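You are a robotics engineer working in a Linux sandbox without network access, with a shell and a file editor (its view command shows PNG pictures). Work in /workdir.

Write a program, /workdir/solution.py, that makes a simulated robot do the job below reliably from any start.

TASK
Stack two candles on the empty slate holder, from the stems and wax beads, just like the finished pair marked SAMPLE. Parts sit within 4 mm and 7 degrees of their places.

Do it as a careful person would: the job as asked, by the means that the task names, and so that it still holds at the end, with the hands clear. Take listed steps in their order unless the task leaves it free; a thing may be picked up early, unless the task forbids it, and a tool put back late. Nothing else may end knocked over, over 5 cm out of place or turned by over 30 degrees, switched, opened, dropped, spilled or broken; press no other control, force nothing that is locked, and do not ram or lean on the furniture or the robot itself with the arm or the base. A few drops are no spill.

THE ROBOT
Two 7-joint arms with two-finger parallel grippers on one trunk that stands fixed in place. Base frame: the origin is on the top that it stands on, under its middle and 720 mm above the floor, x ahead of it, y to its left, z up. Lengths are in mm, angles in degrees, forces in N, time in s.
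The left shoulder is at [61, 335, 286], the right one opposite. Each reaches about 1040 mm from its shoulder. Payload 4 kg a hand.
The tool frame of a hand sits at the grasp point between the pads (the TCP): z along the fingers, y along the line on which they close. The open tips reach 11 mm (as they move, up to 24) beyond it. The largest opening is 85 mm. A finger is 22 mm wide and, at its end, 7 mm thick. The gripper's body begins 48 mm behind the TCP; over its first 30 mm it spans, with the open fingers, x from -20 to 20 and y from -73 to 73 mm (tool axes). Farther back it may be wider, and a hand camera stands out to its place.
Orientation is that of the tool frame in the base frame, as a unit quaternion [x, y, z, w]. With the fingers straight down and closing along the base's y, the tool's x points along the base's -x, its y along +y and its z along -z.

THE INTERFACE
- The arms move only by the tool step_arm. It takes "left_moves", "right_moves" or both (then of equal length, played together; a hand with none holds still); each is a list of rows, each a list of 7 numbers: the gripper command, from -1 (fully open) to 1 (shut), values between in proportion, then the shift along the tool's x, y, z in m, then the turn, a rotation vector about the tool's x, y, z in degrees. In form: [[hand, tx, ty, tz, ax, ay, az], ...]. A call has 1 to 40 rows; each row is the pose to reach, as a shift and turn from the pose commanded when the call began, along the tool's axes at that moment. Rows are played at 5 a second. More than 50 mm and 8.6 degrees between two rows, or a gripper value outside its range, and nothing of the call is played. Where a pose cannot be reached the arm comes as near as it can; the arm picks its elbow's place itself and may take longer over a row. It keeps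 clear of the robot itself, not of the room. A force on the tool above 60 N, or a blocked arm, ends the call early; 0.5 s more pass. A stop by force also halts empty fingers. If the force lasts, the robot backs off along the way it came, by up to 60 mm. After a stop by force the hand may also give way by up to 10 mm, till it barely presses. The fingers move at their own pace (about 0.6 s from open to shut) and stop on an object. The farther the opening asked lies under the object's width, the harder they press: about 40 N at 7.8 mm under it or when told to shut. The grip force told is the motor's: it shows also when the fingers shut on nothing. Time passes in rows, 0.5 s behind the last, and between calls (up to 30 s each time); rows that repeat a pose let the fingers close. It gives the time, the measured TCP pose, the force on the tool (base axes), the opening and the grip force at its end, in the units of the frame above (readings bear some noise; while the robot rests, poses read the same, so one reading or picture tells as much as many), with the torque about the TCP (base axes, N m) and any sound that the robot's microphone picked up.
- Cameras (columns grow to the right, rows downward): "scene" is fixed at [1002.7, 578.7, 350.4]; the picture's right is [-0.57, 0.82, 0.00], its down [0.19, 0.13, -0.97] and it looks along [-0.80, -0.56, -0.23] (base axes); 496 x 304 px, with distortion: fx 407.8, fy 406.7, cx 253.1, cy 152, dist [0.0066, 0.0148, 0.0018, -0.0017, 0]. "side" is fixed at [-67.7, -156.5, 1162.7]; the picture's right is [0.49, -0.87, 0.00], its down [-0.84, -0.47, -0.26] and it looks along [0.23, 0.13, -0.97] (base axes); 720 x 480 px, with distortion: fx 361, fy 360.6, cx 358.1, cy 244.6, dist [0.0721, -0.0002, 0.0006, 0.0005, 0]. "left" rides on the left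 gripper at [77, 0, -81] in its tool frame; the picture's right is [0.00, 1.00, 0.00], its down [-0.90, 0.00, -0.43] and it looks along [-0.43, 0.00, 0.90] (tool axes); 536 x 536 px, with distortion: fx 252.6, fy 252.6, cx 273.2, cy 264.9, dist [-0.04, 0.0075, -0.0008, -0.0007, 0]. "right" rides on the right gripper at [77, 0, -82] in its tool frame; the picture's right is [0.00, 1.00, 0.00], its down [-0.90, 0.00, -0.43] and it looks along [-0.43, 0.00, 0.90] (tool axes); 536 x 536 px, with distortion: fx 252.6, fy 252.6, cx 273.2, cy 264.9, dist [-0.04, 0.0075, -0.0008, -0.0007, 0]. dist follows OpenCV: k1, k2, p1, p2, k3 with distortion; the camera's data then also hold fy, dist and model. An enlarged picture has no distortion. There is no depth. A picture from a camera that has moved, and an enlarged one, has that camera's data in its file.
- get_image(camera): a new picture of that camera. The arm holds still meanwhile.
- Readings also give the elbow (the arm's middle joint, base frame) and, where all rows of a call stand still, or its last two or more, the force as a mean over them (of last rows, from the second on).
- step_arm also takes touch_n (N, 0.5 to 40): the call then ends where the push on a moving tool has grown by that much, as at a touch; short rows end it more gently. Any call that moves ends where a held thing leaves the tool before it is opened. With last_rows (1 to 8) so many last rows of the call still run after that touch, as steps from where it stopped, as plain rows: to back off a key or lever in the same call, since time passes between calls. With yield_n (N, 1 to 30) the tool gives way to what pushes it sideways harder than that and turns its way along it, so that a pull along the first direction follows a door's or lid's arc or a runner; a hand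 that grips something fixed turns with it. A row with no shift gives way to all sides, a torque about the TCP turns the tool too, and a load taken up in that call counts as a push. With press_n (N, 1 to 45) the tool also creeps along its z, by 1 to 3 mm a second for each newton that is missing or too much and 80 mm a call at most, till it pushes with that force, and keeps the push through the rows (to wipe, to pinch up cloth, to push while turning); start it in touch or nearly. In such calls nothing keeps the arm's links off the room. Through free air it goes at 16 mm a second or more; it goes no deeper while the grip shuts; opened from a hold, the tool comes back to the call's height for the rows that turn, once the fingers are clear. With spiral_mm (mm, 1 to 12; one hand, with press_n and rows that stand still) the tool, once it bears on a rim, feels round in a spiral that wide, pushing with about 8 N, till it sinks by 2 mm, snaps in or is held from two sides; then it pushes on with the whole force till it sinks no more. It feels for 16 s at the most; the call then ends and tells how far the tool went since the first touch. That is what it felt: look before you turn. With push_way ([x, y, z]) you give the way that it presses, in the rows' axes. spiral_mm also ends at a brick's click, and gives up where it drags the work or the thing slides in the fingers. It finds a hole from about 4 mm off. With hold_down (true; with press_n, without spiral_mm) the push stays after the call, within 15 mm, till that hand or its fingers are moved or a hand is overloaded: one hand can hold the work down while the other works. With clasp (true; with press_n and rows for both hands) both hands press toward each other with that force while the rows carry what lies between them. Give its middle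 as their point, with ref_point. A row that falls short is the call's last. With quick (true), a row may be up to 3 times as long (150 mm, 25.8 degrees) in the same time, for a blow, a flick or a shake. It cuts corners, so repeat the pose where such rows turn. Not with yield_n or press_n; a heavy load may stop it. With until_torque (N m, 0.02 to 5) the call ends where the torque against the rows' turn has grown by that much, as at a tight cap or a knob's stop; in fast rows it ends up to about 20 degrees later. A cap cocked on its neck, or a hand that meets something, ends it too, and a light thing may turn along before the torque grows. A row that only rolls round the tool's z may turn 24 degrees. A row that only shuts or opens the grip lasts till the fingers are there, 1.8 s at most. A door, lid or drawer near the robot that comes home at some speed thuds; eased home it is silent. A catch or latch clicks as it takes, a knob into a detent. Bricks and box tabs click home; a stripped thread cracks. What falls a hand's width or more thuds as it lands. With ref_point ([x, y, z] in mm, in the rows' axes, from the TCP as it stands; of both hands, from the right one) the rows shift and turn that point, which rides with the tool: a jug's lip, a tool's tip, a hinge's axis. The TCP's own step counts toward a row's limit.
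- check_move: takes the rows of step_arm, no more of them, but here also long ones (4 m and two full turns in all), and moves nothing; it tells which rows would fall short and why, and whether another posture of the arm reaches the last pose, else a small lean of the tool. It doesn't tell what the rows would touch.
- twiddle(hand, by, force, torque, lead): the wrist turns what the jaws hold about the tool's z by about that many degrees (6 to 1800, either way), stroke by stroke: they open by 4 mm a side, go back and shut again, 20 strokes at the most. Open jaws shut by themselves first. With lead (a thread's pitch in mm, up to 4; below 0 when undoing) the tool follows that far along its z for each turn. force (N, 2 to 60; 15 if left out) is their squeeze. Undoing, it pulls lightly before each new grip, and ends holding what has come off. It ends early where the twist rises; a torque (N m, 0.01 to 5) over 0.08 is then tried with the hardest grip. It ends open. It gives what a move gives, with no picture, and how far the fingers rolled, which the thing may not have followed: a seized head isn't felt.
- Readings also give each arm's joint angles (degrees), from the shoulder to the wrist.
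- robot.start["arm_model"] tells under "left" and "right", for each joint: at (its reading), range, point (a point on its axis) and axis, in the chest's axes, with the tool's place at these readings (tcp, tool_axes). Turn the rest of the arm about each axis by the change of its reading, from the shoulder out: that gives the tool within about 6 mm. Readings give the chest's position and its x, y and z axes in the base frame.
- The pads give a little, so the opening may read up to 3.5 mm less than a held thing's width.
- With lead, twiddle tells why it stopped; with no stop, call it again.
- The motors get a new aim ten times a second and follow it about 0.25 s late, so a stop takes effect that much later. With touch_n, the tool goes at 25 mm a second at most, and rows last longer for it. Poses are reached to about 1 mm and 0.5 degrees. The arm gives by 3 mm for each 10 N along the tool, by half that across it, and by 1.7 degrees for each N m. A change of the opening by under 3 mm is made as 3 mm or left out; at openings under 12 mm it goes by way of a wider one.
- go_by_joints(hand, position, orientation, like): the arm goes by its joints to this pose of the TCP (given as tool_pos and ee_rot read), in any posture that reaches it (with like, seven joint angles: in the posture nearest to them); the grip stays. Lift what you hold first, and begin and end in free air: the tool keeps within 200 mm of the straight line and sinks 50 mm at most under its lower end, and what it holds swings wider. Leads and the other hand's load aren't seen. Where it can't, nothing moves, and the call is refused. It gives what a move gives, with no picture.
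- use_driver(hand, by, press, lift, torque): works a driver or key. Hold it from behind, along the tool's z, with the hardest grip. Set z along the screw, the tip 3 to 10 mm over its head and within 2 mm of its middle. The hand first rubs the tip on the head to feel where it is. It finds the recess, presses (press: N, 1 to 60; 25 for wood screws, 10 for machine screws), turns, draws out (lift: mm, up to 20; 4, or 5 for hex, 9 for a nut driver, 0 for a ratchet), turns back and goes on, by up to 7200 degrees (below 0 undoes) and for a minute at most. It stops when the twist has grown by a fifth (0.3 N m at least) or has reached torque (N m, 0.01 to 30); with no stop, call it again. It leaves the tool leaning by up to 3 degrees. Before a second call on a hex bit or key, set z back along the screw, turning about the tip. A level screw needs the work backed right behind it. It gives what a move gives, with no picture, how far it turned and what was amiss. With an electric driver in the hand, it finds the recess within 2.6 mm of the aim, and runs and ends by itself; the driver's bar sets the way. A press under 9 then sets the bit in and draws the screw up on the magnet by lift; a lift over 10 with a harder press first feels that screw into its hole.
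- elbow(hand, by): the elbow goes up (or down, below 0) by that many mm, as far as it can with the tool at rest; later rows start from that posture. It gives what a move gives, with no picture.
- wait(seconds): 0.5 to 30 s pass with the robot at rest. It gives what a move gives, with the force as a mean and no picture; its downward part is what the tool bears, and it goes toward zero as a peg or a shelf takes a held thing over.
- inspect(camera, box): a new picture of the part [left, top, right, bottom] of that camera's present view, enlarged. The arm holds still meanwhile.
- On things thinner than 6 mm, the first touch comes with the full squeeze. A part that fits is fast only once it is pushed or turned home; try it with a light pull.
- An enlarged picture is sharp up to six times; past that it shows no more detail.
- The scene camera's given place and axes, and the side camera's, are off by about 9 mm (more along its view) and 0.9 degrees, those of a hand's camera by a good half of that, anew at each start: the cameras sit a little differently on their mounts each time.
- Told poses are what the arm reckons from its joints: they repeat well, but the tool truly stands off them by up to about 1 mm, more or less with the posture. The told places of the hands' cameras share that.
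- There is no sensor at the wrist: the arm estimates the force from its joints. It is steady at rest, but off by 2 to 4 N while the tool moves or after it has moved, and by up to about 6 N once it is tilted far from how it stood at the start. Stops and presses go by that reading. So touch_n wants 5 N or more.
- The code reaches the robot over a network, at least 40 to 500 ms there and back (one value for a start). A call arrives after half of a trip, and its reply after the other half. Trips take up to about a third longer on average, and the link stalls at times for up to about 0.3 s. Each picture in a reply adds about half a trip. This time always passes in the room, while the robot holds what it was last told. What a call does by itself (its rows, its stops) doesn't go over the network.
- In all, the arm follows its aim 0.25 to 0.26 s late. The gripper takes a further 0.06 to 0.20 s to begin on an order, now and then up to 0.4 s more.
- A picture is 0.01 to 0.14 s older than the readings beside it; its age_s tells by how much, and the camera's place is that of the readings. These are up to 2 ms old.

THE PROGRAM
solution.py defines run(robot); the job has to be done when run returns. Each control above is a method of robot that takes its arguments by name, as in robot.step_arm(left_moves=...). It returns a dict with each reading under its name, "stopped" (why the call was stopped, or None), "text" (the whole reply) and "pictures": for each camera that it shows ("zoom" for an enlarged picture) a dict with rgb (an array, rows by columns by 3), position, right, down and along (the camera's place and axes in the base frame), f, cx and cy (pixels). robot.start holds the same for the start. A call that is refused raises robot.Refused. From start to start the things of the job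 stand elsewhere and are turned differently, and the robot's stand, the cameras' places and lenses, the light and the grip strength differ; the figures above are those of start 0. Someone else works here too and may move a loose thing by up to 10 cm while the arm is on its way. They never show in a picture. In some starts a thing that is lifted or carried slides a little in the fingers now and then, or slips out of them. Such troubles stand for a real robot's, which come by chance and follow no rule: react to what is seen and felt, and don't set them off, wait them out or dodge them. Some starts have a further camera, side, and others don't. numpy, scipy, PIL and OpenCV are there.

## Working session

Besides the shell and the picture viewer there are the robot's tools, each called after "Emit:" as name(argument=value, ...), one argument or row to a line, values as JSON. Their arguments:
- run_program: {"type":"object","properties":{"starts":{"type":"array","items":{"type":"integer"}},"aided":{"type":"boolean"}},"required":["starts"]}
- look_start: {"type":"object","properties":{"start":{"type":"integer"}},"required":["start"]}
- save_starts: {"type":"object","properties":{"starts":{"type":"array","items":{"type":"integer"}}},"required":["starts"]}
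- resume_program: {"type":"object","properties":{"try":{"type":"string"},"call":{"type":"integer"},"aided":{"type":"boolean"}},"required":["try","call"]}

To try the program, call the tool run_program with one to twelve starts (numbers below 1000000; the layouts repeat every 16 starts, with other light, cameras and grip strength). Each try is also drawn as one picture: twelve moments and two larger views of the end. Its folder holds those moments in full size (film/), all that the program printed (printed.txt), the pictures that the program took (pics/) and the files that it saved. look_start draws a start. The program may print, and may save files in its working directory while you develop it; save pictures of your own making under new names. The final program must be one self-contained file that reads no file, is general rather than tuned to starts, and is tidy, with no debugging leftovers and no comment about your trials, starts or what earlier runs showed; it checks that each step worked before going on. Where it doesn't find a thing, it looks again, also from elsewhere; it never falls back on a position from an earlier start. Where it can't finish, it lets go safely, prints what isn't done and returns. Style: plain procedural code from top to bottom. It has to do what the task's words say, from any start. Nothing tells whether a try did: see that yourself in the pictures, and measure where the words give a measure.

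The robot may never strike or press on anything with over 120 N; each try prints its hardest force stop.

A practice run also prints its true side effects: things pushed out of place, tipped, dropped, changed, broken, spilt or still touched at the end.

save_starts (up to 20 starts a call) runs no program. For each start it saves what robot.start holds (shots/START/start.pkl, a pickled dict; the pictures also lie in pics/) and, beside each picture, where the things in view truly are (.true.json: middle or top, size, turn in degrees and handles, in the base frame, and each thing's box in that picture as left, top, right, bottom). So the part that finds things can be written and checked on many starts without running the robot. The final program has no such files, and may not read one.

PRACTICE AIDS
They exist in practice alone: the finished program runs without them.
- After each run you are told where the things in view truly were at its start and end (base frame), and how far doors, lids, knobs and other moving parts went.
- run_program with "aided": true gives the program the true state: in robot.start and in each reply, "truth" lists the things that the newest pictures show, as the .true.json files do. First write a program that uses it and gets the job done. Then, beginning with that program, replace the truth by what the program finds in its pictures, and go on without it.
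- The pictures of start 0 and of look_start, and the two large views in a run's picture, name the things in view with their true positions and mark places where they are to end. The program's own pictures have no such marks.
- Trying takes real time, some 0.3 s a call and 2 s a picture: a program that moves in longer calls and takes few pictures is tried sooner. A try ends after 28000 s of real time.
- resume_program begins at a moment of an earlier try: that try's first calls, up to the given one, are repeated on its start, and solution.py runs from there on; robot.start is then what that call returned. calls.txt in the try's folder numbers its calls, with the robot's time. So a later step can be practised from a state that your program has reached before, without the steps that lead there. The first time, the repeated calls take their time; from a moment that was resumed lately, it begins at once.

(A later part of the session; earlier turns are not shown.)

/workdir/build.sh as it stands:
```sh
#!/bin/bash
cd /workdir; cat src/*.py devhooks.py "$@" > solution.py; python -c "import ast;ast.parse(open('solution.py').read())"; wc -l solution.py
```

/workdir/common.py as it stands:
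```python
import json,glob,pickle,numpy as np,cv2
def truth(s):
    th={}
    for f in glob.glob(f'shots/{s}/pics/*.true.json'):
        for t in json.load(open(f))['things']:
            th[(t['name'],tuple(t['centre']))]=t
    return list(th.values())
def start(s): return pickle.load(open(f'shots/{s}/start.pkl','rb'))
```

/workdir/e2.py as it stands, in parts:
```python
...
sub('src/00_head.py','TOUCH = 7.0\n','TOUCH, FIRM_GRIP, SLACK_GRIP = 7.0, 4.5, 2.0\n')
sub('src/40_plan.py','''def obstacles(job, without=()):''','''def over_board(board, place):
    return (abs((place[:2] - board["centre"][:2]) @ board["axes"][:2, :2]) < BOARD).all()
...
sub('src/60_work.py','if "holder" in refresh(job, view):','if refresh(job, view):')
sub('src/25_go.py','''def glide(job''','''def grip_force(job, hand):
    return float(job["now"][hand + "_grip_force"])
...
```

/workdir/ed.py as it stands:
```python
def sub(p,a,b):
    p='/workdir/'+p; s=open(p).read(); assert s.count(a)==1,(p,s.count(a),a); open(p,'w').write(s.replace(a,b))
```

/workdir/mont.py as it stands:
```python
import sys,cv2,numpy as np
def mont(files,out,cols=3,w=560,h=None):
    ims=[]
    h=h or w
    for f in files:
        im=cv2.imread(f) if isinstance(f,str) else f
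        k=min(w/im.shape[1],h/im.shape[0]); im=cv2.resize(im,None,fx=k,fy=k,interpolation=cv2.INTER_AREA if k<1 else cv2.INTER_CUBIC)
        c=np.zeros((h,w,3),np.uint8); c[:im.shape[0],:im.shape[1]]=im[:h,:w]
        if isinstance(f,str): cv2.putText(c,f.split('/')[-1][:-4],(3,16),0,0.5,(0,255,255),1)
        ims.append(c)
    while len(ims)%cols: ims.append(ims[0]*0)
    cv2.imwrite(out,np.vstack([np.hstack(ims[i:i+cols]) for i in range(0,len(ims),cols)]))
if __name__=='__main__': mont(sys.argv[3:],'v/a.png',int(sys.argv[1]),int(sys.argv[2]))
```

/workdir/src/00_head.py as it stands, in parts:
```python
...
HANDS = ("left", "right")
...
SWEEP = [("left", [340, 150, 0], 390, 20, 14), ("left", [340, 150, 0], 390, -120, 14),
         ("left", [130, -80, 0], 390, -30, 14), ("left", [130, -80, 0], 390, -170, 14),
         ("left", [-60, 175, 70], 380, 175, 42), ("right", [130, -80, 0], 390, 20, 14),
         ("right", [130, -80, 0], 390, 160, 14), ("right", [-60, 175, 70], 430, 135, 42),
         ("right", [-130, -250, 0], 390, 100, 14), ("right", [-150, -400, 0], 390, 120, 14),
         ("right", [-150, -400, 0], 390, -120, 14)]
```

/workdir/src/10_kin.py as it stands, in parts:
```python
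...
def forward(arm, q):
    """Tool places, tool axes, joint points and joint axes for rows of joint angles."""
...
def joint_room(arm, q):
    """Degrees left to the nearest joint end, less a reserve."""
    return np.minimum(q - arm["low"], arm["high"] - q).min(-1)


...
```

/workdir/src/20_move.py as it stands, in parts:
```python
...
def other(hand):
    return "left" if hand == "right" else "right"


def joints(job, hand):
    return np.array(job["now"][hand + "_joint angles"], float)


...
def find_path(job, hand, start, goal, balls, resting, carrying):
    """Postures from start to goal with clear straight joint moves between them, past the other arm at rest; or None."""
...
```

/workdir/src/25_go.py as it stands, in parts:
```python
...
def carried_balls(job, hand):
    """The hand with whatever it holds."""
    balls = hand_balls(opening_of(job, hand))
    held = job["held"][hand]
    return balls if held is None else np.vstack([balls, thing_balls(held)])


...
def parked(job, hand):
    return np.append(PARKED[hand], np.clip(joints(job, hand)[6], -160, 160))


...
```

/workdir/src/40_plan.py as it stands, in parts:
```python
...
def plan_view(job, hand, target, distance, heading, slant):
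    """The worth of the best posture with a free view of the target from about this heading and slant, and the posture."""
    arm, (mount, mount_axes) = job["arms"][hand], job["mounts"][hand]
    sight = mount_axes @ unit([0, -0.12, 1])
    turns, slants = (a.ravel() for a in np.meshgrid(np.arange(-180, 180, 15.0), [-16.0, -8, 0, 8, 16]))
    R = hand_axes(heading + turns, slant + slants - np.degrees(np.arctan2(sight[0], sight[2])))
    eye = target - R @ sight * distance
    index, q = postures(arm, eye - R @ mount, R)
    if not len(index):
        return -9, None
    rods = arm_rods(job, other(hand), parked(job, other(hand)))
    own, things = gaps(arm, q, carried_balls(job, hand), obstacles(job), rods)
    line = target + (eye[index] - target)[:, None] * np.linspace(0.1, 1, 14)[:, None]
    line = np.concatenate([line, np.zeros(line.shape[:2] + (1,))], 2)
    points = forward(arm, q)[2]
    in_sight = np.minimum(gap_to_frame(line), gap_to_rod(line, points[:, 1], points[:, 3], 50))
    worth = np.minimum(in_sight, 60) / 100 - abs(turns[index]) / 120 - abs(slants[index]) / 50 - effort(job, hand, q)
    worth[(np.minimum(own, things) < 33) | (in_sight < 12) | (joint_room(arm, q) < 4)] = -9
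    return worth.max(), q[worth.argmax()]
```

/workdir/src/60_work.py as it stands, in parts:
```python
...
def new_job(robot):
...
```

```bash
cd /workdir && cat vis.py && cat > t18.py <<'EOF'
exec(open('/workdir/vis.py').read())
class Rob: pass
LIM=float(sys.argv[1])
for s in map(int,sys.argv[2:]):
    r=Rob(); r.start=start(s); job=new_job(r); job['now']=dict(job['now']); job['random']=np.random.default_rng(s)
    for h in HANDS:
        job['arms'][h]['high'][0]=min(job['arms'][h]['high'][0],LIM); job['arms'][h]['low'][0]=max(job['arms'][h]['low'][0],-170)
    def go(hand,goal):
        t0=time.process_time()
        for n in range(4):
            path=find_path(job,hand,joints(job,hand),goal,carried_balls(job,hand),joints(job,other(hand)),False)
            if path is not None: break
        if path is None: return 'FAIL %.0fs'%(time.process_time()-t0)
        job['trail'][hand]+=list(path[:-1]); job['now'][hand+'_joint angles']=path[-1]
        return 'try%d n%d z%d %.0fs'%(n,len(path),forward(job['arms'][hand],path)[0][:,2].max(),time.process_time()-t0)
    print('start',s)
    for hand,*aim in SWEEP:
        w,q=plan_view(job,hand,np.array(aim[0],float),*aim[1:])
        o=other(hand); pk='' if abs(joints(job,o)-parked(job,o)).max()<15 else 'park '+go(o,parked(job,o))
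        if w>-9:
            p,R=(a[0] for a in forward(job['arms'][hand],q)[:2])
            print('  ',hand,aim,'%.2f'%w,q.round(),'eye',(p+R@job['mounts'][hand][0]).round(),pk,go(hand,q))
        else: print('  ',hand,aim,'none')
EOF
python t18.py 180 10 3; python t18.py 115 10 3
```

```text
import sys,time,pickle,glob,os
for f in sorted(glob.glob('/workdir/src/[0-8]*.py')): exec(compile(open(f).read(),f,'exec'))
from common import *
from mont import mont
np.set_printoptions(suppress=True,linewidth=200,precision=2)
def trace(*a): print(*a)
def vjob(): return dict(gain=dict(left=np.ones(3),right=np.ones(3)),mount_error=dict(left=np.zeros(6),right=np.zeros(6)))
def load(s,job=None):
    job=job or vjob(); L=pickle.load(open(glob.glob(f'/workdir/runs/01[1-9]_start{s}/log.pkl')[0],'rb')); V=[]
    for l in L:
        job['now']=l['now']; v=make_view(job,l['hand'],l['full']); v['truth']=l['truth']; V.append(v)
    return job,V
def bgr(v):
    return (cv2.cvtColor(v['lab'],cv2.COLOR_Lab2BGR)*1.5*255).clip(0,255).astype(np.uint8)
def bead(n,c,axis=UP): return dict(name=n,kind=KINDS[n],centre=np.array(c,float),axes=frame_of(axis))
def tilt(f): return float(angle_between(f['axes'][:,2],UP))
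def crop(v,fits,size=40,out=240,text='',at=None):
    fits=fits if isinstance(fits,list) else [fits]; at=fits[0]['centre'] if at is None else at
    c=project(v,at); w=size*v['f']/((at-v['eye'])@v['axes'][:,2]); k=out/2/w
    M=np.array([[k,0,out/2-k*c[0]],[0,k,out/2-k*c[1]]]); im=cv2.warpAffine((bgr(v)*(0.8+0.2*v['free'][...,None])).astype(np.uint8),M,(out,out),flags=cv2.INTER_CUBIC)
    for f in fits:
      for e,colour in contours(f,(v['eye']-f['centre'])@f['axes'],v['f']/((f['centre']-v['eye'])@v['axes'][:,2])>2.6):
        for p in project(v,f['centre']+e[:,:3]@f['axes'].T):
            q=(M@[*p,1]*16).astype(int); cv2.circle(im,q,9,(255,0,255) if f['name'] not in('purple','pink') else (0,255,255),-1,cv2.LINE_AA,4)
    cv2.putText(im,text,(2,12),0,0.42,(255,255,255),1); return im
def load_aided(r):
    job=vjob(); L=pickle.load(open(f'/workdir/runs/{r}/log.pkl','rb'))
    for l in L:
        c=l['full']; A=np.column_stack([c['right'],c['down'],c['along']])
        import dev
        R=A@dev.CAM_R.T; n=l['name']; w=10 if 'stem' in n else 2*SIZES[KINDS[n]][0]
        job['now']={l['hand']+'_tool_pos':c['position']-R@dev.CAM_P,l['hand']+'_ee_rot':Rotation.from_matrix(R).as_quat(),l['hand']+'_opening':w+(0 if l['tag'] in('held','above','lost') else 13)}
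        l['v']=make_view(job,l['hand'],c); l['z']=make_view(job,l['hand'],l['zoom'])
    return L
def truths(V):
    T={}
    for v in V:
        for t in v['truth']: T[t['name'].split()[0] if 'stem' not in t['name'] else 'stem%d'%(t['centre'][0]>0)]=t
    return T
start 10
   left [[340, 150, 0], 390, 20, 14] 0.44 [  87.    2.    0.  122.   33.   70. -122.] eye [251. 118. 378.] park try0 n2 z322 0s try0 n2 z269 0s
   left [[340, 150, 0], 390, -120, 14] 0.44 [ -9.  21.   0.  98. -25.  84. 137.] eye [387. 232. 378.]  try0 n2 z269 0s
   left [[130, -80, 0], 390, -30, 14] 0.13 [ 96.   8.   0. 104.  17.  63. -73.] eye [142. -87. 390.]  try0 n2 z290 0s
   left [[130, -80, 0], 390, -170, 14] 0.48 [ 46.  30.   0.  83. -27.  88. 130.] eye [223. -63. 378.]  try0 n2 z290 0s
   left [[-60, 175, 70], 380, 175, 42] 0.51 [ 10.  35. -26. 109. -15.  93. 153.] eye [193. 153. 352.]  try0 n2 z269 0s
   right [[130, -80, 0], 390, 20, 14] 0.37 [  42.  -21.  -77.  124.   13.   65. -103.] eye [  41. -112.  378.] park try0 n2 z314 0s try0 n2 z313 0s
   right [[130, -80, 0], 390, 160, 14] 0.46 [ 25.  14.   0. 108. -22.  84. 143.] eye [ 219. -112.  378.]  try0 n2 z269 0s
   right [[-60, 175, 70], 430, 135, 42] 0.51 [ 28.  14.   0. 131. -60.  75. 146.] eye [143. -28. 390.]  try0 n2 z283 0s
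   right [[-130, -250, 0], 390, 100, 14] 0.37 [ -47.  -13.   69.  128.   29.   87. -157.] eye [-114. -343.  378.]  try0 n3 z323 0s
   right [[-150, -400, 0], 390, 120, 14] 0.50 [ -50.   12.   62.  117.   16.   78. -132.] eye [-103. -482.  378.]  try0 n2 z269 0s
   right [[-150, -400, 0], 390, -120, 14] 0.19 [ 33.  -9. -79. 125. -27.  86. 154.] eye [-126. -309.  378.]  try0 n2 z269 0s
start 3
   left [[340, 150, 0], 390, 20, 14] 0.43 [  87.    2.    0.  122.   33.   70. -122.] eye [252. 117. 378.] park try0 n2 z314 0s try0 n2 z309 0s
   left [[340, 150, 0], 390, -120, 14] 0.44 [ -9.  21.   0.  98. -25.  84. 137.] eye [387. 232. 378.]  try0 n2 z268 0s
   left [[130, -80, 0], 390, -30, 14] 0.13 [ 96.   8.   0. 104.  17.  63. -73.] eye [142. -87. 390.]  try0 n2 z290 0s
   left [[130, -80, 0], 390, -170, 14] 0.48 [ 46.  30.   0.  83. -27.  87. 130.] eye [223. -63. 378.]  try0 n2 z290 0s
   left [[-60, 175, 70], 380, 175, 42] 0.51 [ 10.  35. -26. 109. -15.  93. 153.] eye [193. 153. 352.]  try0 n2 z268 0s
   right [[130, -80, 0], 390, 20, 14] 0.37 [  42.  -21.  -77.  124.   13.   66. -103.] eye [  41. -113.  378.] park try0 n2 z314 0s try0 n2 z314 0s
   right [[130, -80, 0], 390, 160, 14] 0.46 [ 25.  14.   0. 108. -22.  84. 143.] eye [ 219. -112.  378.]  try0 n2 z269 0s
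   right [[-60, 175, 70], 430, 135, 42] 0.51 [ 28.  14.   0. 131. -60.  75. 146.] eye [144. -28. 390.]  try0 n2 z283 0s
   right [[-130, -250, 0], 390, 100, 14] 0.37 [ -48.  -13.   68.  128.   29.   87. -157.] eye [-113. -343.  378.]  try0 n3 z314 0s
   right [[-150, -400, 0], 390, 120, 14] 0.50 [ -50.   12.   63.  117.   16.   78. -132.] eye [-102. -482.  378.]  try0 n2 z269 0s
   right [[-150, -400, 0], 390, -120, 14] 0.19 [ 33.  -9. -79. 125. -27.  86. 154.] eye [-126. -309.  378.]  try0 n2 z269 0s
start 10
   left [[340, 150, 0], 390, 20, 14] 0.44 [  87.    2.    0.  122.   33.   70. -122.] eye [251. 118. 378.] park try0 n2 z322 0s try0 n2 z269 0s
   left [[340, 150, 0], 390, -120, 14] 0.44 [ -9.  21.   0.  98. -25.  84. 137.] eye [387. 232. 378.]  try0 n2 z269 0s
   left [[130, -80, 0], 390, -30, 14] 0.13 [ 96.   8.   0. 104.  17.  63. -73.] eye [142. -87. 390.]  try0 n2 z290 0s
   left [[130, -80, 0], 390, -170, 14] 0.48 [ 46.  30.   0.  83. -27.  88. 130.] eye [223. -63. 378.]  try0 n2 z290 0s
   left [[-60, 175, 70], 380, 175, 42] 0.51 [ 10.  35. -26. 109. -15.  93. 153.] eye [193. 153. 352.]  try0 n2 z269 0s
   right [[130, -80, 0], 390, 20, 14] 0.37 [  42.  -21.  -77.  124.   13.   65. -103.] eye [  41. -112.  378.] park try0 n2 z314 0s try0 n2 z313 0s
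   right [[130, -80, 0], 390, 160, 14] 0.46 [ 25.  14.   0. 108. -22.  84. 143.] eye [ 219. -112.  378.]  try0 n2 z269 0s
   right [[-60, 175, 70], 430, 135, 42] 0.51 [ 28.  14.   0. 131. -60.  75. 146.] eye [143. -28. 390.]  try0 n2 z283 0s
   right [[-130, -250, 0], 390, 100, 14] 0.37 [ -47.  -13.   69.  128.   29.   87. -157.] eye [-114. -343.  378.]  try0 n3 z323 0s
   right [[-150, -400, 0], 390, 120, 14] 0.50 [ -50.   12.   62.  117.   16.   78. -132.] eye [-103. -482.  378.]  try0 n2 z269 0s
   right [[-150, -400, 0], 390, -120, 14] 0.19 [ 33.  -9. -79. 125. -27.  86. 154.] eye [-126. -309.  378.]  try0 n2 z269 0s
start 3
   left [[340, 150, 0], 390, 20, 14] 0.43 [  87.    2.    0.  122.   33.   70. -122.] eye [252. 117. 378.] park try0 n2 z314 0s try0 n2 z309 0s
   left [[340, 150, 0], 390, -120, 14] 0.44 [ -9.  21.   0.  98. -25.  84. 137.] eye [387. 232. 378.]  try0 n2 z268 0s
   left [[130, -80, 0], 390, -30, 14] 0.13 [ 96.   8.   0. 104.  17.  63. -73.] eye [142. -87. 390.]  try0 n2 z290 0s
   left [[130, -80, 0], 390, -170, 14] 0.48 [ 46.  30.   0.  83. -27.  87. 130.] eye [223. -63. 378.]  try0 n2 z290 0s
   left [[-60, 175, 70], 380, 175, 42] 0.51 [ 10.  35. -26. 109. -15.  93. 153.] eye [193. 153. 352.]  try0 n2 z268 0s
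   right [[130, -80, 0], 390, 20, 14] 0.37 [  42.  -21.  -77.  124.   13.   66. -103.] eye [  41. -113.  378.] park try0 n2 z314 0s try0 n2 z314 0s
   right [[130, -80, 0], 390, 160, 14] 0.46 [ 25.  14.   0. 108. -22.  84. 143.] eye [ 219. -112.  378.]  try0 n2 z269 0s
   right [[-60, 175, 70], 430, 135, 42] 0.51 [ 28.  14.   0. 131. -60.  75. 146.] eye [144. -28. 390.]  try0 n2 z283 0s
   right [[-130, -250, 0], 390, 100, 14] 0.37 [ -48.  -13.   68.  128.   29.   87. -157.] eye [-113. -343.  378.]  try0 n3 z314 0s
   right [[-150, -400, 0], 390, 120, 14] 0.50 [ -50.   12.   63.  117.   16.   78. -132.] eye [-102. -482.  378.]  try0 n2 z269 0s
   right [[-150, -400, 0], 390, -120, 14] 0.19 [ 33.  -9. -79. 125. -27.  86. 154.] eye [-126. -309.  378.]  try0 n2 z269 0s
```

```bash
cd /workdir && cat ed.py && python - <<'EOF'
from ed import sub
sub('src/25_go.py','''        if path is None:
            return False
        on_course = True''','''        if path is None:
            continue
        on_course = True''')
sub('src/40_plan.py','''(in_sight < 12) | (joint_room(arm, q) < 4)] = -9''','''(in_sight < 12) | (joint_room(arm, q) < 4) | (abs(q[:, 0]) > 115)] = -9''')
EOF
timeout 550 python feas.py 0 1 2 3 4 5 6 7 > /tmp/f1.txt 2>&1 &
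timeout 550 python feas.py 8 9 10 11 12 13 14 15 > /tmp/f2.txt 2>&1; wait; cat /tmp/f1.txt /tmp/f2.txt
```

```text
def sub(p,a,b):
    p='/workdir/'+p; s=open(p).read(); assert s.count(a)==1,(p,s.count(a),a); open(p,'w').write(s.replace(a,b))
0  fir:r20 sec:r20 pur:r32 ora:r32 whi:r32 tea:r32 bro:r32 blu:l32 pin:l32 yel:r32 gre:r32 red:r42 t 14
1  fir:r20 sec:r20 blu:l32 pin:l32 yel:r32 gre:r32 red:r32 pur:r32 ora:r32 whi:r32 tea:l32 bro:l32 t 12
2  fir:r20 sec:r20 blu:r32 pin:r32 yel:r32 gre:r32 red:r42 pur:r42 ora:r32 whi:r32 tea:l32 bro:l32 t 18
3  fir:r20 sec:r20 blu:l32 pin:r42 yel:r32 gre:r32 red:r32 pur:l42 ora:l32 whi:r32 tea:l32 bro:l32 t 20
4  fir:r20 sec:r20 blu:r32 pin:l32 yel:l32(0.6,1.0) gre:l32 red:r32 pur:r32 ora:l32 whi:l32 tea:l32 bro:l32 t 12
5  fir:r20 sec:r20 blu:l32 pin:l32 yel:l32 gre:l32 red:r32 pur:r32 ora:r32 whi:r32 tea:r32 bro:r32 t 12
6  fir:r20 sec:r20 blu:l32 pin:l32 yel:r32 gre:r32 red:l32 pur:r42 ora:r32 whi:r32 tea:r32 bro:r32 t 16
7  fir:r20 sec:r20 blu:l32 pin:r32 yel:r32 gre:r32 red:r32 pur:r42 ora:l32 whi:l32 tea:l32 bro:l32 t 17
8  fir:r20 sec:r20 pur:r32 ora:l32 whi:l32 tea:l32 bro:r32 blu:l32 pin:r32 yel:r32 gre:r32 red:l32 t 13
9  fir:l20 sec:l20 pur:r32 ora:r32 whi:r32 tea:l32 bro:l32 blu:l32 pin:l32 yel:l32 gre:l32 red:l32 t 11
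10  fir:r20 sec:r20 blu:r32 pin:r32 yel:l32 gre:l32 red:r42 pur:l32 ora:l32 whi:l32 tea:r25 bro:r32 t 16
11  fir:r20 sec:r20 pur:l32 ora:r32 whi:l32 tea:l32 bro:l32 blu:l32 pin:l42 yel:l32 gre:r32 red:r52(0.6,1.0) t 13
12  fir:r20 sec:r20 pur:r32 ora:r32 whi:r32 tea:r32 bro:r32 blu:l32 pin:r42 yel:r32 gre:r32 red:r32 t 16
13  fir:r20 sec:r20 blu:r32 pin:r32 yel:l32 gre:l32 red:l32 pur:r32 ora:r32 whi:r32 tea:l32 bro:l32 t 13
14  fir:r20 sec:r20 blu:l32 pin:r32 yel:l32 gre:r32 red:r32 pur:r32 ora:r32 whi:r32 tea:r32 bro:r32 t 12
15  fir:r20 sec:r20 blu:l32 pin:l32 yel:l32 gre:l32 red:l32 pur:r32 ora:r32 whi:r32 tea:l32 bro:l32 t 12
```

```bash
cd /workdir && ./build.sh && df -h . | tail -1 && du -sh runs
```

```text
1799 solution.py
/dev/vda        252G  2.6G   79G   4% /
1014M	runs
```

Emit:
run_program(
  starts=[24,25,26,27,28,29],
)

```text
start 24: the program ran to its end; ended at 880 s after 368 calls; force stops 0; side effects: none; picture: runs/028_start24/film.png
truly, at the start (base frame, mm): slate holder middle [190.0, -47.0, 17.0], turned -145.0 degrees; wax stem middle [-109.0, -233.0, 79.0], turned 135.0 degrees; wax stem middle [375.0, 250.0, 79.0], turned 135.0 degrees; blue wax bead middle [543.0, 205.0, 8.0], turned -134.0 degrees; pink wax bead middle [-5.0, -207.0, 20.0], turned -130.0 degrees; yellow wax bead middle [-133.0, -279.0, 13.0], turned -122.0 degrees; green wax bead middle [192.0, 90.0, 11.0], turned -127.0 degrees; red wax bead middle [-103.0, -361.0, 13.0], turned 70.0 degrees; purple wax bead middle [73.0, -193.0, 16.0], turned -93.0 degrees; orange wax bead middle [204.0, 214.0, 11.0], turned 57.0 degrees; white wax bead middle [382.0, 140.0, 14.0], turned 179.0 degrees; teal wax bead middle [-81.0, -201.0, 20.0], turned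 -152.0 degrees; brown wax bead middle [414.0, 273.0, 17.0], turned -53.0 degrees; right bead board middle [346.0, 163.0, 15.0], turned 45.0 degrees
truly, at the end (base frame, mm): slate holder middle [190.0, -47.0, 17.0], turned -145.0 degrees; wax stem middle [142.0, -81.0, 89.0], turned 75.0 degrees; wax stem middle [237.0, -14.0, 89.0], turned 112.0 degrees; blue wax bead middle [142.0, -81.0, 42.0], turned 164.0 degrees; pink wax bead middle [143.0, -81.0, 64.0], turned 166.0 degrees; yellow wax bead middle [142.0, -81.0, 88.0], turned 147.0 degrees; green wax bead middle [143.0, -82.0, 109.0], turned -113.0 degrees; red wax bead middle [143.0, -81.0, 133.0], turned -44.0 degrees; purple wax bead middle [238.0, -14.0, 44.0], turned 165.0 degrees; orange wax bead middle [237.0, -14.0, 65.0], turned 86.0 degrees; white wax bead middle [237.0, -14.0, 84.0], turned 171.0 degrees; teal wax bead middle [237.0, -13.0, 106.0], turned 47.0 degrees; brown wax bead middle [238.0, -13.0, 133.0], turned 179.0 degrees
The sample shows, from the bottom up: [['blue', 'pink', 'yellow', 'green', 'red'], ['purple', 'orange', 'white', 'teal', 'brown']]
Both candles are stacked.

start 25: the program ran to its end; ended at 869 s after 341 calls; force stops 0; side effects: none; picture: runs/028_start25/film.png
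truly, at the start (base frame, mm): slate holder middle [166.0, -84.0, 17.0], turned -67.0 degrees; wax stem middle [-109.0, -233.0, 79.0], turned 135.0 degrees; wax stem middle [344.0, 209.0, 79.0], turned 144.0 degrees; blue wax bead middle [415.0, 191.0, 14.0], turned -71.0 degrees; pink wax bead middle [-68.0, -375.0, 14.0], turned 90.0 degrees; yellow wax bead middle [-25.0, -109.0, 16.0], turned -147.0 degrees; green wax bead middle [249.0, 238.0, 11.0], turned 7.0 degrees; red wax bead middle [-9.0, -234.0, 19.0], turned 112.0 degrees; purple wax bead middle [66.0, -177.0, 16.0], turned 135.0 degrees; orange wax bead middle [181.0, 174.0, 11.0], turned 165.0 degrees; white wax bead middle [328.0, 43.0, 14.0], turned -126.0 degrees; teal wax bead middle [-176.0, -199.0, 14.0], turned 112.0 degrees; brown wax bead middle [271.0, 90.0, 19.0], turned -105.0 degrees; right bead board middle [329.0, 118.0, 15.0], turned 54.0 degrees
truly, at the end (base frame, mm): slate holder middle [166.0, -84.0, 17.0], turned -67.0 degrees; wax stem middle [143.0, -31.0, 89.0], turned 75.0 degrees; wax stem middle [188.0, -137.0, 89.0], turned 144.0 degrees; blue wax bead middle [188.0, -138.0, 42.0], turned -63.0 degrees; pink wax bead middle [188.0, -137.0, 64.0], turned 149.0 degrees; yellow wax bead middle [189.0, -137.0, 88.0], turned -44.0 degrees; green wax bead middle [188.0, -138.0, 109.0], turned 54.0 degrees; red wax bead middle [188.0, -138.0, 133.0], turned 54.0 degrees; purple wax bead middle [143.0, -31.0, 44.0], turned 82.0 degrees; orange wax bead middle [143.0, -31.0, 65.0], turned -142.0 degrees; white wax bead middle [143.0, -31.0, 84.0], turned -111.0 degrees; teal wax bead middle [142.0, -31.0, 106.0], turned 60.0 degrees; brown wax bead middle [143.0, -32.0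, 133.0], turned -90.0 degrees
The sample shows, from the bottom up: [['blue', 'pink', 'yellow', 'green', 'red'], ['purple', 'orange', 'white', 'teal', 'brown']]
Both candles are stacked.

start 26: the program ran to its end; ended at 781 s after 336 calls; force stops 0; side effects: none; picture: runs/028_start26/film.png
truly, at the start (base frame, mm): slate holder middle [183.0, -11.0, 17.0], turned 51.0 degrees; wax stem middle [-109.0, -233.0, 79.0], turned 135.0 degrees; wax stem middle [383.0, 250.0, 79.0], turned 133.0 degrees; blue wax bead middle [466.0, 292.0, 8.0], turned -112.0 degrees; pink wax bead middle [-104.0, -353.0, 14.0], turned 60.0 degrees; yellow wax bead middle [47.0, -117.0, 16.0], turned 151.0 degrees; green wax bead middle [216.0, 244.0, 11.0], turned -114.0 degrees; red wax bead middle [-13.0, -272.0, 19.0], turned 133.0 degrees; purple wax bead middle [131.0, -186.0, 12.0], turned -51.0 degrees; orange wax bead middle [187.0, 146.0, 11.0], turned 52.0 degrees; white wax bead middle [342.0, 55.0, 14.0], turned -157.0 degrees; teal wax bead middle [-155.0, -205.0, 14.0], turned 21.0 degrees; brown wax bead middle [412.0, 116.0, 19.0], turned 48.0 degrees; right bead board middle [353.0, 163.0, 15.0], turned 43.0 degrees
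truly, at the end (base frame, mm): slate holder middle [183.0, -11.0, 17.0], turned 51.0 degrees; wax stem middle [219.0, 33.0, 89.0], turned 80.0 degrees; wax stem middle [146.0, -56.0, 89.0], turned 92.0 degrees; blue wax bead middle [147.0, -56.0, 42.0], turned -175.0 degrees; pink wax bead middle [145.0, -56.0, 64.0], turned -27.0 degrees; yellow wax bead middle [147.0, -56.0, 88.0], turned 136.0 degrees; green wax bead middle [147.0, -57.0, 109.0], turned -81.0 degrees; red wax bead middle [61.0, -47.0, 13.0], turned -163.0 degrees; purple wax bead middle [219.0, 34.0, 44.0], turned -89.0 degrees; orange wax bead middle [219.0, 33.0, 65.0], turned 75.0 degrees; white wax bead middle [220.0, 33.0, 84.0], turned -134.0 degrees; teal wax bead middle [220.0, 33.0, 106.0], turned -92.0 degrees; brown wax bead middle [218.0, 32.0, 133.0], turned 104.0 degrees
The sample shows, from the bottom up: [['blue', 'pink', 'yellow', 'green', 'red'], ['purple', 'orange', 'white', 'teal', 'brown']]
Not done, these parts are not seated: red

start 27: the program ran to its end; ended at 865 s after 362 calls; force stops 0; side effects: none; picture: runs/028_start27/film.png
truly, at the start (base frame, mm): slate holder middle [159.0, -116.0, 17.0], turned -64.0 degrees; wax stem middle [-180.0, -304.0, 79.0], turned 135.0 degrees; wax stem middle [304.0, 180.0, 79.0], turned 135.0 degrees; blue wax bead middle [467.0, 161.0, 8.0], turned 66.0 degrees; pink wax bead middle [-30.0, -270.0, 20.0], turned 66.0 degrees; yellow wax bead middle [-93.0, -179.0, 16.0], turned 68.0 degrees; green wax bead middle [113.0, 128.0, 11.0], turned 130.0 degrees; red wax bead middle [-6.0, -389.0, 13.0], turned 1.0 degrees; purple wax bead middle [-122.0, -283.0, 16.0], turned 42.0 degrees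; orange wax bead middle [96.0, 50.0, 11.0], turned -36.0 degrees; white wax bead middle [269.0, 132.0, 14.0], turned 68.0 degrees; teal wax bead middle [-283.0, -325.0, 14.0], turned 8.0 degrees; brown wax bead middle [238.0, 10.0, 19.0], turned -44.0 degrees; right bead board middle [276.0, 92.0, 15.0], turned 45.0 degrees
truly, at the end (base frame, mm): slate holder middle [159.0, -116.0, 17.0], turned -64.0 degrees; wax stem middle [133.0, -64.0, 89.0], turned 86.0 degrees; wax stem middle [184.0, -168.0, 89.0], turned 152.0 degrees; blue wax bead middle [184.0, -169.0, 42.0], turned 179.0 degrees; pink wax bead middle [184.0, -169.0, 64.0], turned 6.0 degrees; yellow wax bead middle [185.0, -169.0, 88.0], turned 75.0 degrees; green wax bead middle [185.0, -168.0, 109.0], turned -177.0 degrees; red wax bead middle [185.0, -167.0, 133.0], turned 82.0 degrees; purple wax bead middle [133.0, -65.0, 44.0], turned 5.0 degrees; orange wax bead middle [132.0, -64.0, 65.0], turned -28.0 degrees; white wax bead middle [133.0, -64.0, 84.0], turned 69.0 degrees; teal wax bead middle [133.0, -64.0, 106.0], turned -54.0 degrees; brown wax bead middle [134.0, -65.0, 133.0], turned -36.0 degrees
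The sample shows, from the bottom up: [['blue', 'pink', 'yellow', 'green', 'red'], ['purple', 'orange', 'white', 'teal', 'brown']]
Both candles are stacked.

start 28: the program ran to its end; ended at 837 s after 318 calls; force stops 0; side effects: none; picture: runs/028_start28/film.png
truly, at the start (base frame, mm): slate holder middle [36.0, -158.0, 17.0], turned -128.0 degrees; wax stem middle [-250.0, -375.0, 79.0], turned 135.0 degrees; wax stem middle [258.0, 111.0, 79.0], turned 137.0 degrees; blue wax bead middle [322.0, 81.0, 14.0], turned -16.0 degrees; pink wax bead middle [-208.0, -546.0, 14.0], turned -26.0 degrees; yellow wax bead middle [-180.0, -235.0, 13.0], turned -99.0 degrees; green wax bead middle [160.0, 143.0, 11.0], turned -163.0 degrees; red wax bead middle [-165.0, -399.0, 19.0], turned -44.0 degrees; purple wax bead middle [-75.0, -318.0, 16.0], turned 135.0 degrees; orange wax bead middle [78.0, 106.0, 11.0], turned -46.0 degrees; white wax bead middle [153.0, -9.0, 14.0], turned 49.0 degrees; teal wax bead middle [-317.0, -410.0, 14.0], turned 38.0 degrees; brown wax bead middle [199.0, -51.0, 19.0], turned -32.0 degrees; right bead board middle [234.0, 22.0, 15.0], turned 47.0 degrees
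truly, at the end (base frame, mm): slate holder middle [36.0, -158.0, 17.0], turned -128.0 degrees; wax stem middle [71.0, -113.0, 89.0], turned 120.0 degrees; wax stem middle [1.0, -204.0, 89.0], turned -75.0 degrees; blue wax bead middle [0.0, -204.0, 42.0], turned 135.0 degrees; pink wax bead middle [0.0, -205.0, 64.0], turned 13.0 degrees; yellow wax bead middle [0.0, -205.0, 88.0], turned 97.0 degrees; green wax bead middle [1.0, -205.0, 109.0], turned -86.0 degrees; red wax bead middle [0.0, -204.0, 133.0], turned -96.0 degrees; purple wax bead middle [71.0, -113.0, 44.0], turned -15.0 degrees; orange wax bead middle [71.0, -113.0, 65.0], turned -38.0 degrees; white wax bead middle [71.0, -112.0, 84.0], turned 64.0 degrees; teal wax bead middle [71.0, -113.0, 106.0], turned -14.0 degrees; brown wax bead middle [70.0, -113.0, 133.0], turned -18.0 degrees
The sample shows, from the bottom up: [['blue', 'pink', 'yellow', 'green', 'red'], ['purple', 'orange', 'white', 'teal', 'brown']]
Both candles are stacked.

start 29: the program ran to its end; ended at 846 s after 346 calls; force stops 0; side effects: stack stem broken; picture: runs/028_start29/film.png
truly, at the start (base frame, mm): slate holder middle [132.0, -100.0, 17.0], turned 93.0 degrees; wax stem middle [-180.0, -304.0, 79.0], turned 135.0 degrees; wax stem middle [304.0, 180.0, 79.0], turned 135.0 degrees; blue wax bead middle [479.0, 118.0, 8.0], turned 71.0 degrees; pink wax bead middle [-201.0, -410.0, 14.0], turned 2.0 degrees; yellow wax bead middle [-80.0, -135.0, 13.0], turned -139.0 degrees; green wax bead middle [147.0, 87.0, 15.0], turned -76.0 degrees; red wax bead middle [-126.0, -465.0, 13.0], turned 31.0 degrees; purple wax bead middle [-4.0, -200.0, 16.0], turned -103.0 degrees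; orange wax bead middle [226.0, 192.0, 11.0], turned -103.0 degrees; white wax bead middle [246.0, 96.0, 14.0], turned 50.0 degrees; teal wax bead middle [-232.0, -200.0, 14.0], turned -6.0 degrees; brown wax bead middle [308.0, 42.0, 19.0], turned -50.0 degrees; right bead board middle [276.0, 92.0, 15.0], turned 45.0 degrees
truly, at the end (base frame, mm): slate holder middle [132.0, -100.0, 17.0], turned 93.0 degrees; wax stem middle [129.0, -43.0, 89.0], turned 91.0 degrees; wax stem middle [135.0, -159.0, 89.0], turned 151.0 degrees; blue wax bead middle [135.0, -159.0, 42.0], turned 174.0 degrees; pink wax bead middle [136.0, -158.0, 64.0], turned -80.0 degrees; yellow wax bead middle [135.0, -158.0, 88.0], turned -116.0 degrees; green wax bead middle [134.0, -159.0, 109.0], turned -59.0 degrees; red wax bead middle [135.0, -158.0, 133.0], turned -88.0 degrees; purple wax bead middle [128.0, -42.0, 44.0], turned -148.0 degrees; orange wax bead middle [129.0, -43.0, 65.0], turned -49.0 degrees; white wax bead middle [128.0, -43.0, 84.0], turned 81.0 degrees; teal wax bead middle [130.0, -43.0, 106.0], turned -111.0 degrees; brown wax bead middle [129.0, -43.0, 133.0], turned -38.0 degrees
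The sample shows, from the bottom up: [['blue', 'pink', 'yellow', 'green', 'red'], ['purple', 'orange', 'white', 'teal', 'brown']]
Both candles are stacked.
```

```bash
cd /workdir; grep -n "red\|!" runs/028_start26/trace.txt | grep -v "measured <.*XX" | head -60; echo; tail -32 runs/028_start26/trace.txt
```

```text
1:[49|13|163] first stem left 20 room 1.00 measured <[383.6, 251.5, 79.0] t0.1 1.00/0.73/0.96/0.99>
5:[59|15|183]    lowered -0.9 None
7:[73|18|209] second stem right 20 room 1.00 measured <[-110.0, -232.3, 78.7] t0.2 1.00/0.81/0.85/1.00>
11:[85|20|238]    lowered 0.4 stopped in row 18 (right hand): the force on the tool changed by as much as was asked; the commanded pose now 
13:[96|23|255] blue left 32 room 1.00 measured <[466.0, 293.2, 8.0] t0.1 1.00/0.71/0.99/1.00>
18:[107|25|281]    lowered 4.3 stopped in row 2 (left hand): the force on the tool changed by as much as was asked; the commanded pose now li
22:[124|30|322] pink left 32 room 1.00 measured <[-202.4, -331.8, 14.0] t0.1 1.00/1.00/1.00/1.00>
27:[137|32|360]    lowered 0.1 None
29:[145|35|372] yellow left 32 room 1.00 measured <[48.2, -116.4, 16.0] t0.2 1.00/1.00/1.00/1.00>
34:[155|37|395]    lowered -0.1 None
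36:[164|40|409] green left 32 room 1.00 measured <[216.5, 243.6, 11.0] t0.1 1.00/1.00/1.00/1.00>
39:[169|40|421] ! lost green [262.3, 158.8, 103.5] stopped (left hand): the held thing left the tool; the commanded pose is now the measured one
40:[196|47|498] ! examined <[247.5, 177.5, 15.0] t0.0 > <[247.9, 176.2, 16.4] t25.3 1.00/1.00/0.87/0.98>
41:[200|49|504] green left 32 room 1.00 measured <[248.4, 177.0, 16.3] t25.1 0.89/1.00/0.98/1.00>
46:[210|51|527]    lowered 0.3 None
48:[221|54|553] red left 42 room 0.72 measured <[-14.0, -270.3, 19.1] t0.2 1.00/1.00/0.98/1.00>
51:[226|54|566] ! lost red [49.7, -113.9, 177.8] stopped (left hand): the held thing left the tool; the commanded pose is now the measured one
52:[243|61|595] ! examined <[60.0, -50.0, 15.0] t0.0 > <[64.9, -49.8, 13.2] t0.8 1.00/0.82/0.96/0.95>
53:[247|63|602] purple right 32 room 1.00 measured <[131.5, -184.5, 11.8] t8.5 1.00/1.00/1.00/1.00>
58:[256|65|626]    lowered -0.5 None
60:[264|68|638] orange right 32 room 1.00 measured <[187.9, 146.9, 11.1] t0.2 1.00/1.00/1.00/1.00>
65:[274|70|662]    lowered 0.2 None
67:[281|73|671] white right 32 room 1.00 measured <[342.2, 56.5, 14.1] t0.3 1.00/1.00/1.00/1.00>
72:[290|75|692]    lowered 0.1 None
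74:[301|78|714] teal right 25 room 1.00 measured <[-156.0, -205.8, 14.1] t0.3 1.00/1.00/0.76/1.00>
79:[313|80|741]    lowered -0.3 None
81:[320|83|750] brown right 32 room 1.00 measured <[412.2, 115.9, 19.0] t0.2 1.00/1.00/0.98/0.86>
86:[329|85|769]    lowered 0.3 None

[254|65|614]    in hand <[258.7, -4.5, 183.9] t0.3 0.71/1.00/0.99/1.00> socket [219.5, 33.6, 34.0] True drop 0.0
[254|65|614]    stem <[220.6, 33.5, 89.0] t0.2 1.00/0.94/0.35/1.00>
[256|65|626]    lowered -0.5 None
[259|66|631]    check <[217.9, 33.9, 43.9] t1.7 1.00/0.93/0.68/0.84>
[264|68|638] orange right 32 room 1.00 measured <[187.9, 146.9, 11.1] t0.2 1.00/1.00/1.00/1.00>
[266|68|643]    down [0.6, 0.3, -0.3] None
[268|68|647]    held 32.7 force 20.8 asked 29.0
[272|70|651]    in hand <[271.9, 47.5, 186.0] t0.3 0.64/1.00/1.00/1.00> socket [219.5, 33.7, 34.0] True drop 0.0
[272|70|651]    stem <[215.0, 35.8, 88.8] t4.0 1.00/0.87/0.85/0.99>
[274|70|662]    lowered 0.2 None
[277|71|667]    check <[218.4, 33.0, 65.1] t2.0 1.00/0.92/0.75/0.73>
[281|73|671] white right 32 room 1.00 measured <[342.2, 56.5, 14.1] t0.3 1.00/1.00/1.00/1.00>
[283|73|677]    down [-0.1, 0.6, -0.2] None
[285|73|681]    held 48.3 force 20.8 asked 46.0
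[288|75|682]    in hand <[262.1, 63.8, 182.2] t1.2 0.72/0.94/0.99/1.00> socket [219.1, 34.0, 34.0] True drop 0.0
[288|75|682]    stem <[219.0, 34.6, 89.0] t0.4 1.00/0.76/0.58/0.91>
[290|75|692]    lowered 0.1 None
[293|76|696]    check <[219.7, 33.6, 83.5] t0.3 1.00/1.00/0.86/0.93>
[301|78|714] teal right 25 room 1.00 measured <[-156.0, -205.8, 14.1] t0.3 1.00/1.00/0.76/1.00>
[303|78|719]    down [-0.6, 0.1, -0.1] None
[305|78|724]    held 35.3 force 20.3 asked 32.0
[311|80|733]    in hand <[262.6, 68.6, 189.2] t0.2 0.68/0.96/1.00/1.00> socket [219.3, 34.0, 34.0] True drop 0.0
[311|80|733]    stem <[219.1, 34.4, 89.0] t0.3 1.00/0.86/0.92/1.00>
[313|80|741]    lowered -0.3 None
[316|81|746]    check <[219.9, 33.5, 105.9] t0.6 1.00/1.00/0.82/0.86>
[320|83|750] brown right 32 room 1.00 measured <[412.2, 115.9, 19.0] t0.2 1.00/1.00/0.98/0.86>
[322|83|755]    down [-0.2, -0.4, -0.8] None
[324|83|759]    held 37.2 force 18.1 asked 34.0
[327|85|761]    in hand <[264.0, 64.3, 187.4] t0.8 0.72/0.98/1.00/0.73> socket [219.0, 33.8, 34.0] True drop 0.0
[327|85|761]    stem <[219.8, 33.9, 89.0] t0.9 1.00/0.86/0.42/1.00>
[329|85|769]    lowered 0.3 None
[332|86|773]    check <[218.2, 33.5, 132.2] t1.7 1.00/0.93/1.00/0.77>
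```

```bash
cd /workdir && cat runs/028_start29/trace.txt | cut -c1-170 | head -100; ls runs/028_start29; for s in 24 25 26 27 28 29; do grep held runs/028_start$s/trace.txt | head -2; done
```

```text
[48|13|170] first stem left 20 room 1.00 measured <[305.0, 180.9, 79.0] t0.2 1.00/0.79/0.92/0.99>
[50|13|175]    down [-0.2, -0.1, -0.4] None
[52|13|180]    held 9.2 force 24.5 asked 7.3
[56|15|186]    in hand <[152.9, -144.8, 129.5] t0.4 1.00/0.77/0.97/1.00> socket [135.6, -157.7, 34.0] True drop 0.0
[58|15|194]    lowered -0.1 stopped in row 18 (left hand): the force on the tool changed by as much as was asked; the commanded pose now l
[61|16|198]    check <[135.2, -157.6, 89.0] t1.1 1.00/0.94/0.94/0.96>
[72|18|236] second stem right 20 room 1.00 measured <[-180.1, -303.5, 79.2] t0.1 1.00/0.93/0.42/1.00>
[74|18|241]    down [-0.8, 0.7, 0.6] None
[76|18|246]    held 8.5 force 23.1 asked 7.3
[78|18|253] refused it found no way there; nothing moved [46.0, 7.0, -62.0, 131.0, 6.0, 64.0, -100.0]
[88|20|278]    in hand <[144.9, -24.9, 122.4] t1.0 1.00/0.63/0.84/1.00> socket [128.4, -42.2, 34.0] True drop 0.0
[90|20|286]    lowered -3.2 None
[93|21|290]    check <[125.4, -43.2, 88.9] t2.3 1.00/0.89/0.89/1.00>
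[98|23|297] blue right 32 room 1.00 measured <[479.3, 118.5, 8.0] t0.1 1.00/1.00/0.85/1.00>
[100|23|302]    down [-0.4, -0.1, -0.1] None
[102|23|306]    held 49.2 force 17.8 asked 46.0
[106|25|310]    in hand <[180.3, -126.2, 183.1] t0.3 0.74/0.98/0.84/1.00> socket [134.9, -158.1, 34.0] True drop 0.0
[106|25|310]    stem <[134.6, -158.6, 89.0] t0.1 1.00/0.82/0.31/0.92>
[108|25|322]    lowered 0.2 None
[111|26|327]    check <[134.3, -159.8, 41.5] t1.7 1.00/0.93/0.61/0.85>
[118|28|342] pink right 32 room 1.00 measured <[-200.9, -409.5, 14.0] t0.1 1.00/1.00/0.91/0.94>
[120|28|346]    down [-0.1, -0.5, 0.1] None
[122|28|351]    held 35.2 force 19.6 asked 32.0
[128|30|361]    in hand <[178.5, -124.2, 189.6] t0.1 0.67/1.00/1.00/0.98> socket [135.0, -158.0, 34.0] True drop 0.0
[128|30|361]    stem <[134.3, -159.2, 88.9] t1.7 1.00/0.94/0.31/0.89>
[130|30|372]    lowered -0.0 None
[133|31|378]    check <[135.5, -158.0, 64.0] t0.3 1.00/0.92/0.75/0.81>
[144|33|408] yellow left 32 room 1.00 measured <[-78.9, -134.8, 12.8] t14.0 1.00/1.00/1.00/1.00>
[146|33|414]    down [0.3, 0.0, -0.5] None
[148|33|418]    held 44.9 force 21.2 asked 41.0
[154|35|442]    in hand <[190.1, -154.5, 185.0] t0.7 0.72/1.00/1.00/1.00> socket [136.2, -157.5, 34.0] True drop 0.0
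[154|35|442]    stem <[136.2, -157.7, 89.0] t0.2 1.00/0.92/0.50/1.00>
[156|35|451]    lowered -0.5 None
[159|36|456]    check <[136.2, -157.5, 88.3] t0.8 1.00/1.00/0.89/0.89>
[168|38|472] green right 32 room 1.00 measured <[147.4, 87.8, 14.6] t15.3 1.00/1.00/1.00/1.00>
[170|38|478]    down [0.4, -0.4, -0.0] None
[172|38|482]    held 32.9 force 21.3 asked 29.0
[176|40|487]    in hand <[189.0, -153.5, 187.0] t0.6 0.62/1.00/1.00/1.00> socket [135.0, -157.9, 34.0] True drop 0.0
[176|40|487]    stem <[135.2, -157.9, 89.0] t0.2 1.00/0.74/0.92/1.00>
[178|40|496]    lowered -0.1 None
[181|41|500]    check <[134.2, -158.1, 109.4] t0.7 1.00/0.96/0.89/0.82>
[192|43|528] red left 32 room 1.00 measured <[-126.3, -463.8, 13.1] t0.2 1.00/1.00/0.81/1.00>
[194|43|533]    down [0.7, -0.5, 0.2] None
[196|43|537]    held 38.0 force 21.2 asked 34.0
[203|45|554]    in hand <[183.0, -184.6, 189.5] t0.2 0.74/1.00/1.00/0.99> socket [136.2, -158.0, 34.0] True drop 0.0
[203|45|554]    stem <[136.4, -158.3, 89.0] t0.3 1.00/0.91/0.73/1.00>
[205|45|562]    lowered 1.3 None
[208|46|566]    check <[135.7, -158.0, 132.8] t1.6 1.00/1.00/1.00/0.89>
[220|48|589] purple right 32 room 1.00 measured <[-4.4, -199.9, 16.0] t0.1 1.00/1.00/0.99/1.00>
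[222|48|594]    down [0.4, -0.9, -0.1] None
[224|48|598]    held 44.4 force 20.5 asked 41.0
[229|50|604]    in hand <[179.3, -18.5, 184.5] t0.3 0.71/1.00/0.99/1.00> socket [128.4, -41.9, 34.0] True drop 0.0
[229|50|604]    stem <[127.8, -42.0, 88.9] t0.3 1.00/0.82/0.35/0.81>
[231|50|616]    lowered 0.0 None
[234|51|622]    check <[127.9, -41.1, 43.9] t1.2 1.00/0.96/0.75/0.85>
[238|53|627] orange right 32 room 1.00 measured <[226.6, 192.1, 11.0] t0.1 1.00/1.00/1.00/1.00>
[240|53|632]    down [0.3, -0.3, -0.9] None
[242|53|637]    held 32.9 force 21.5 asked 29.0
[245|55|639]    in hand <[174.8, -12.2, 186.3] t0.6 0.64/1.00/1.00/1.00> socket [128.8, -42.4, 34.0] True drop 0.0
[245|55|639]    stem <[127.2, -42.6, 88.9] t1.9 1.00/0.72/0.46/0.67>
[247|55|650]    lowered 0.1 None
[250|56|655]    check <[129.0, -43.3, 65.0] t2.1 1.00/0.96/0.86/0.51>
[254|58|659] white right 32 room 1.00 measured <[246.4, 97.0, 14.0] t0.1 1.00/0.99/1.00/1.00>
[256|58|664]    down [0.1, -0.2, -0.0] None
[259|58|670]    held 62.8 force 0.1 asked 63.0
[262|60|671] white right 32 room 1.00 measured None
[282|67|717] ! examined <[320.0, 130.0, 15.0] t0.0 > <[319.1, 129.9, 14.0] t0.1 1.00/0.92/0.93/0.97>
[287|69|724] white left 32 room 1.00 measured <[319.7, 129.2, 14.1] t0.2 1.00/0.99/1.00/1.00>
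[289|69|729]    down [0.3, 0.6, 0.3] None
[291|69|733]    held 49.9 force 21.6 asked 46.0
[294|71|736]    in hand <[184.1, -47.9, 184.0] t0.2 0.75/0.96/0.98/0.99> socket [129.1, -42.1, 34.0] True drop 0.0
[294|71|736]    stem <[129.5, -42.0, 89.0] t0.7 1.00/0.88/0.88/0.82>
[296|71|746]    lowered -0.1 None
[299|72|751]    check <[129.0, -42.5, 84.0] t0.7 1.00/1.00/0.75/0.97>
[311|74|778] teal right 32 room 1.00 measured <[-232.6, -200.3, 14.0] t0.1 1.00/1.00/0.80/0.92>
[313|74|783]    down [0.0, 0.1, 0.1] None
[315|74|787]    held 35.2 force 19.1 asked 32.0
[321|76|797]    in hand <[173.5, -10.0, 189.8] t0.2 0.67/1.00/1.00/1.00> socket [128.8, -42.3, 34.0] True drop 0.0
[321|76|797]    stem <[128.4, -42.4, 88.9] t0.4 1.00/0.69/0.50/0.99>
[323|76|807]    lowered 0.1 None
[326|77|811]    check <[129.9, -43.1, 105.7] t0.8 1.00/0.96/0.75/0.81>
[330|79|815] brown right 32 room 1.00 measured <[306.8, 43.7, 19.1] t0.2 1.00/0.94/0.98/0.96>
[332|79|820]    down [0.2, 0.7, -0.2] None
[334|79|824]    held 37.3 force 16.8 asked 34.0
[337|81|826]    in hand <[172.7, -10.9, 188.8] t0.6 0.72/0.88/0.98/0.74> socket [129.0, -42.4, 34.0] True drop 0.0
[337|81|826]    stem <[129.4, -42.1, 88.9] t0.9 1.00/0.70/0.42/1.00>
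[339|81|834]    lowered 0.0 None
[342|82|838]    check <[129.4, -42.3, 133.1] t0.2 1.00/0.92/0.96/0.77>
calls.txt
film
film.png
log.pkl
pics
printed.txt
solution.py
trace.txt
[75|16|244]    held 10.0 force 9.7 asked 7.3
[97|21|285]    held 10.0 force 9.8 asked 7.3
[53|13|183]    held 9.9 force 6.5 asked 7.3
[77|18|233]    held 9.9 force 13.9 asked 7.3
[53|13|172]    held 9.9 force 5.8 asked 7.3
[77|18|218]    held 9.9 force 8.9 asked 7.3
[53|13|183]    held 9.6 force 22.2 asked 7.3
[77|18|248]    held 9.1 force 21.3 asked 7.3
[51|13|194]    held 10.1 force 24.7 asked 7.3
[70|18|238]    held 9.5 force 7.4 asked 7.3
[52|13|180]    held 9.2 force 24.5 asked 7.3
[76|18|246]    held 8.5 force 23.1 asked 7.3
```

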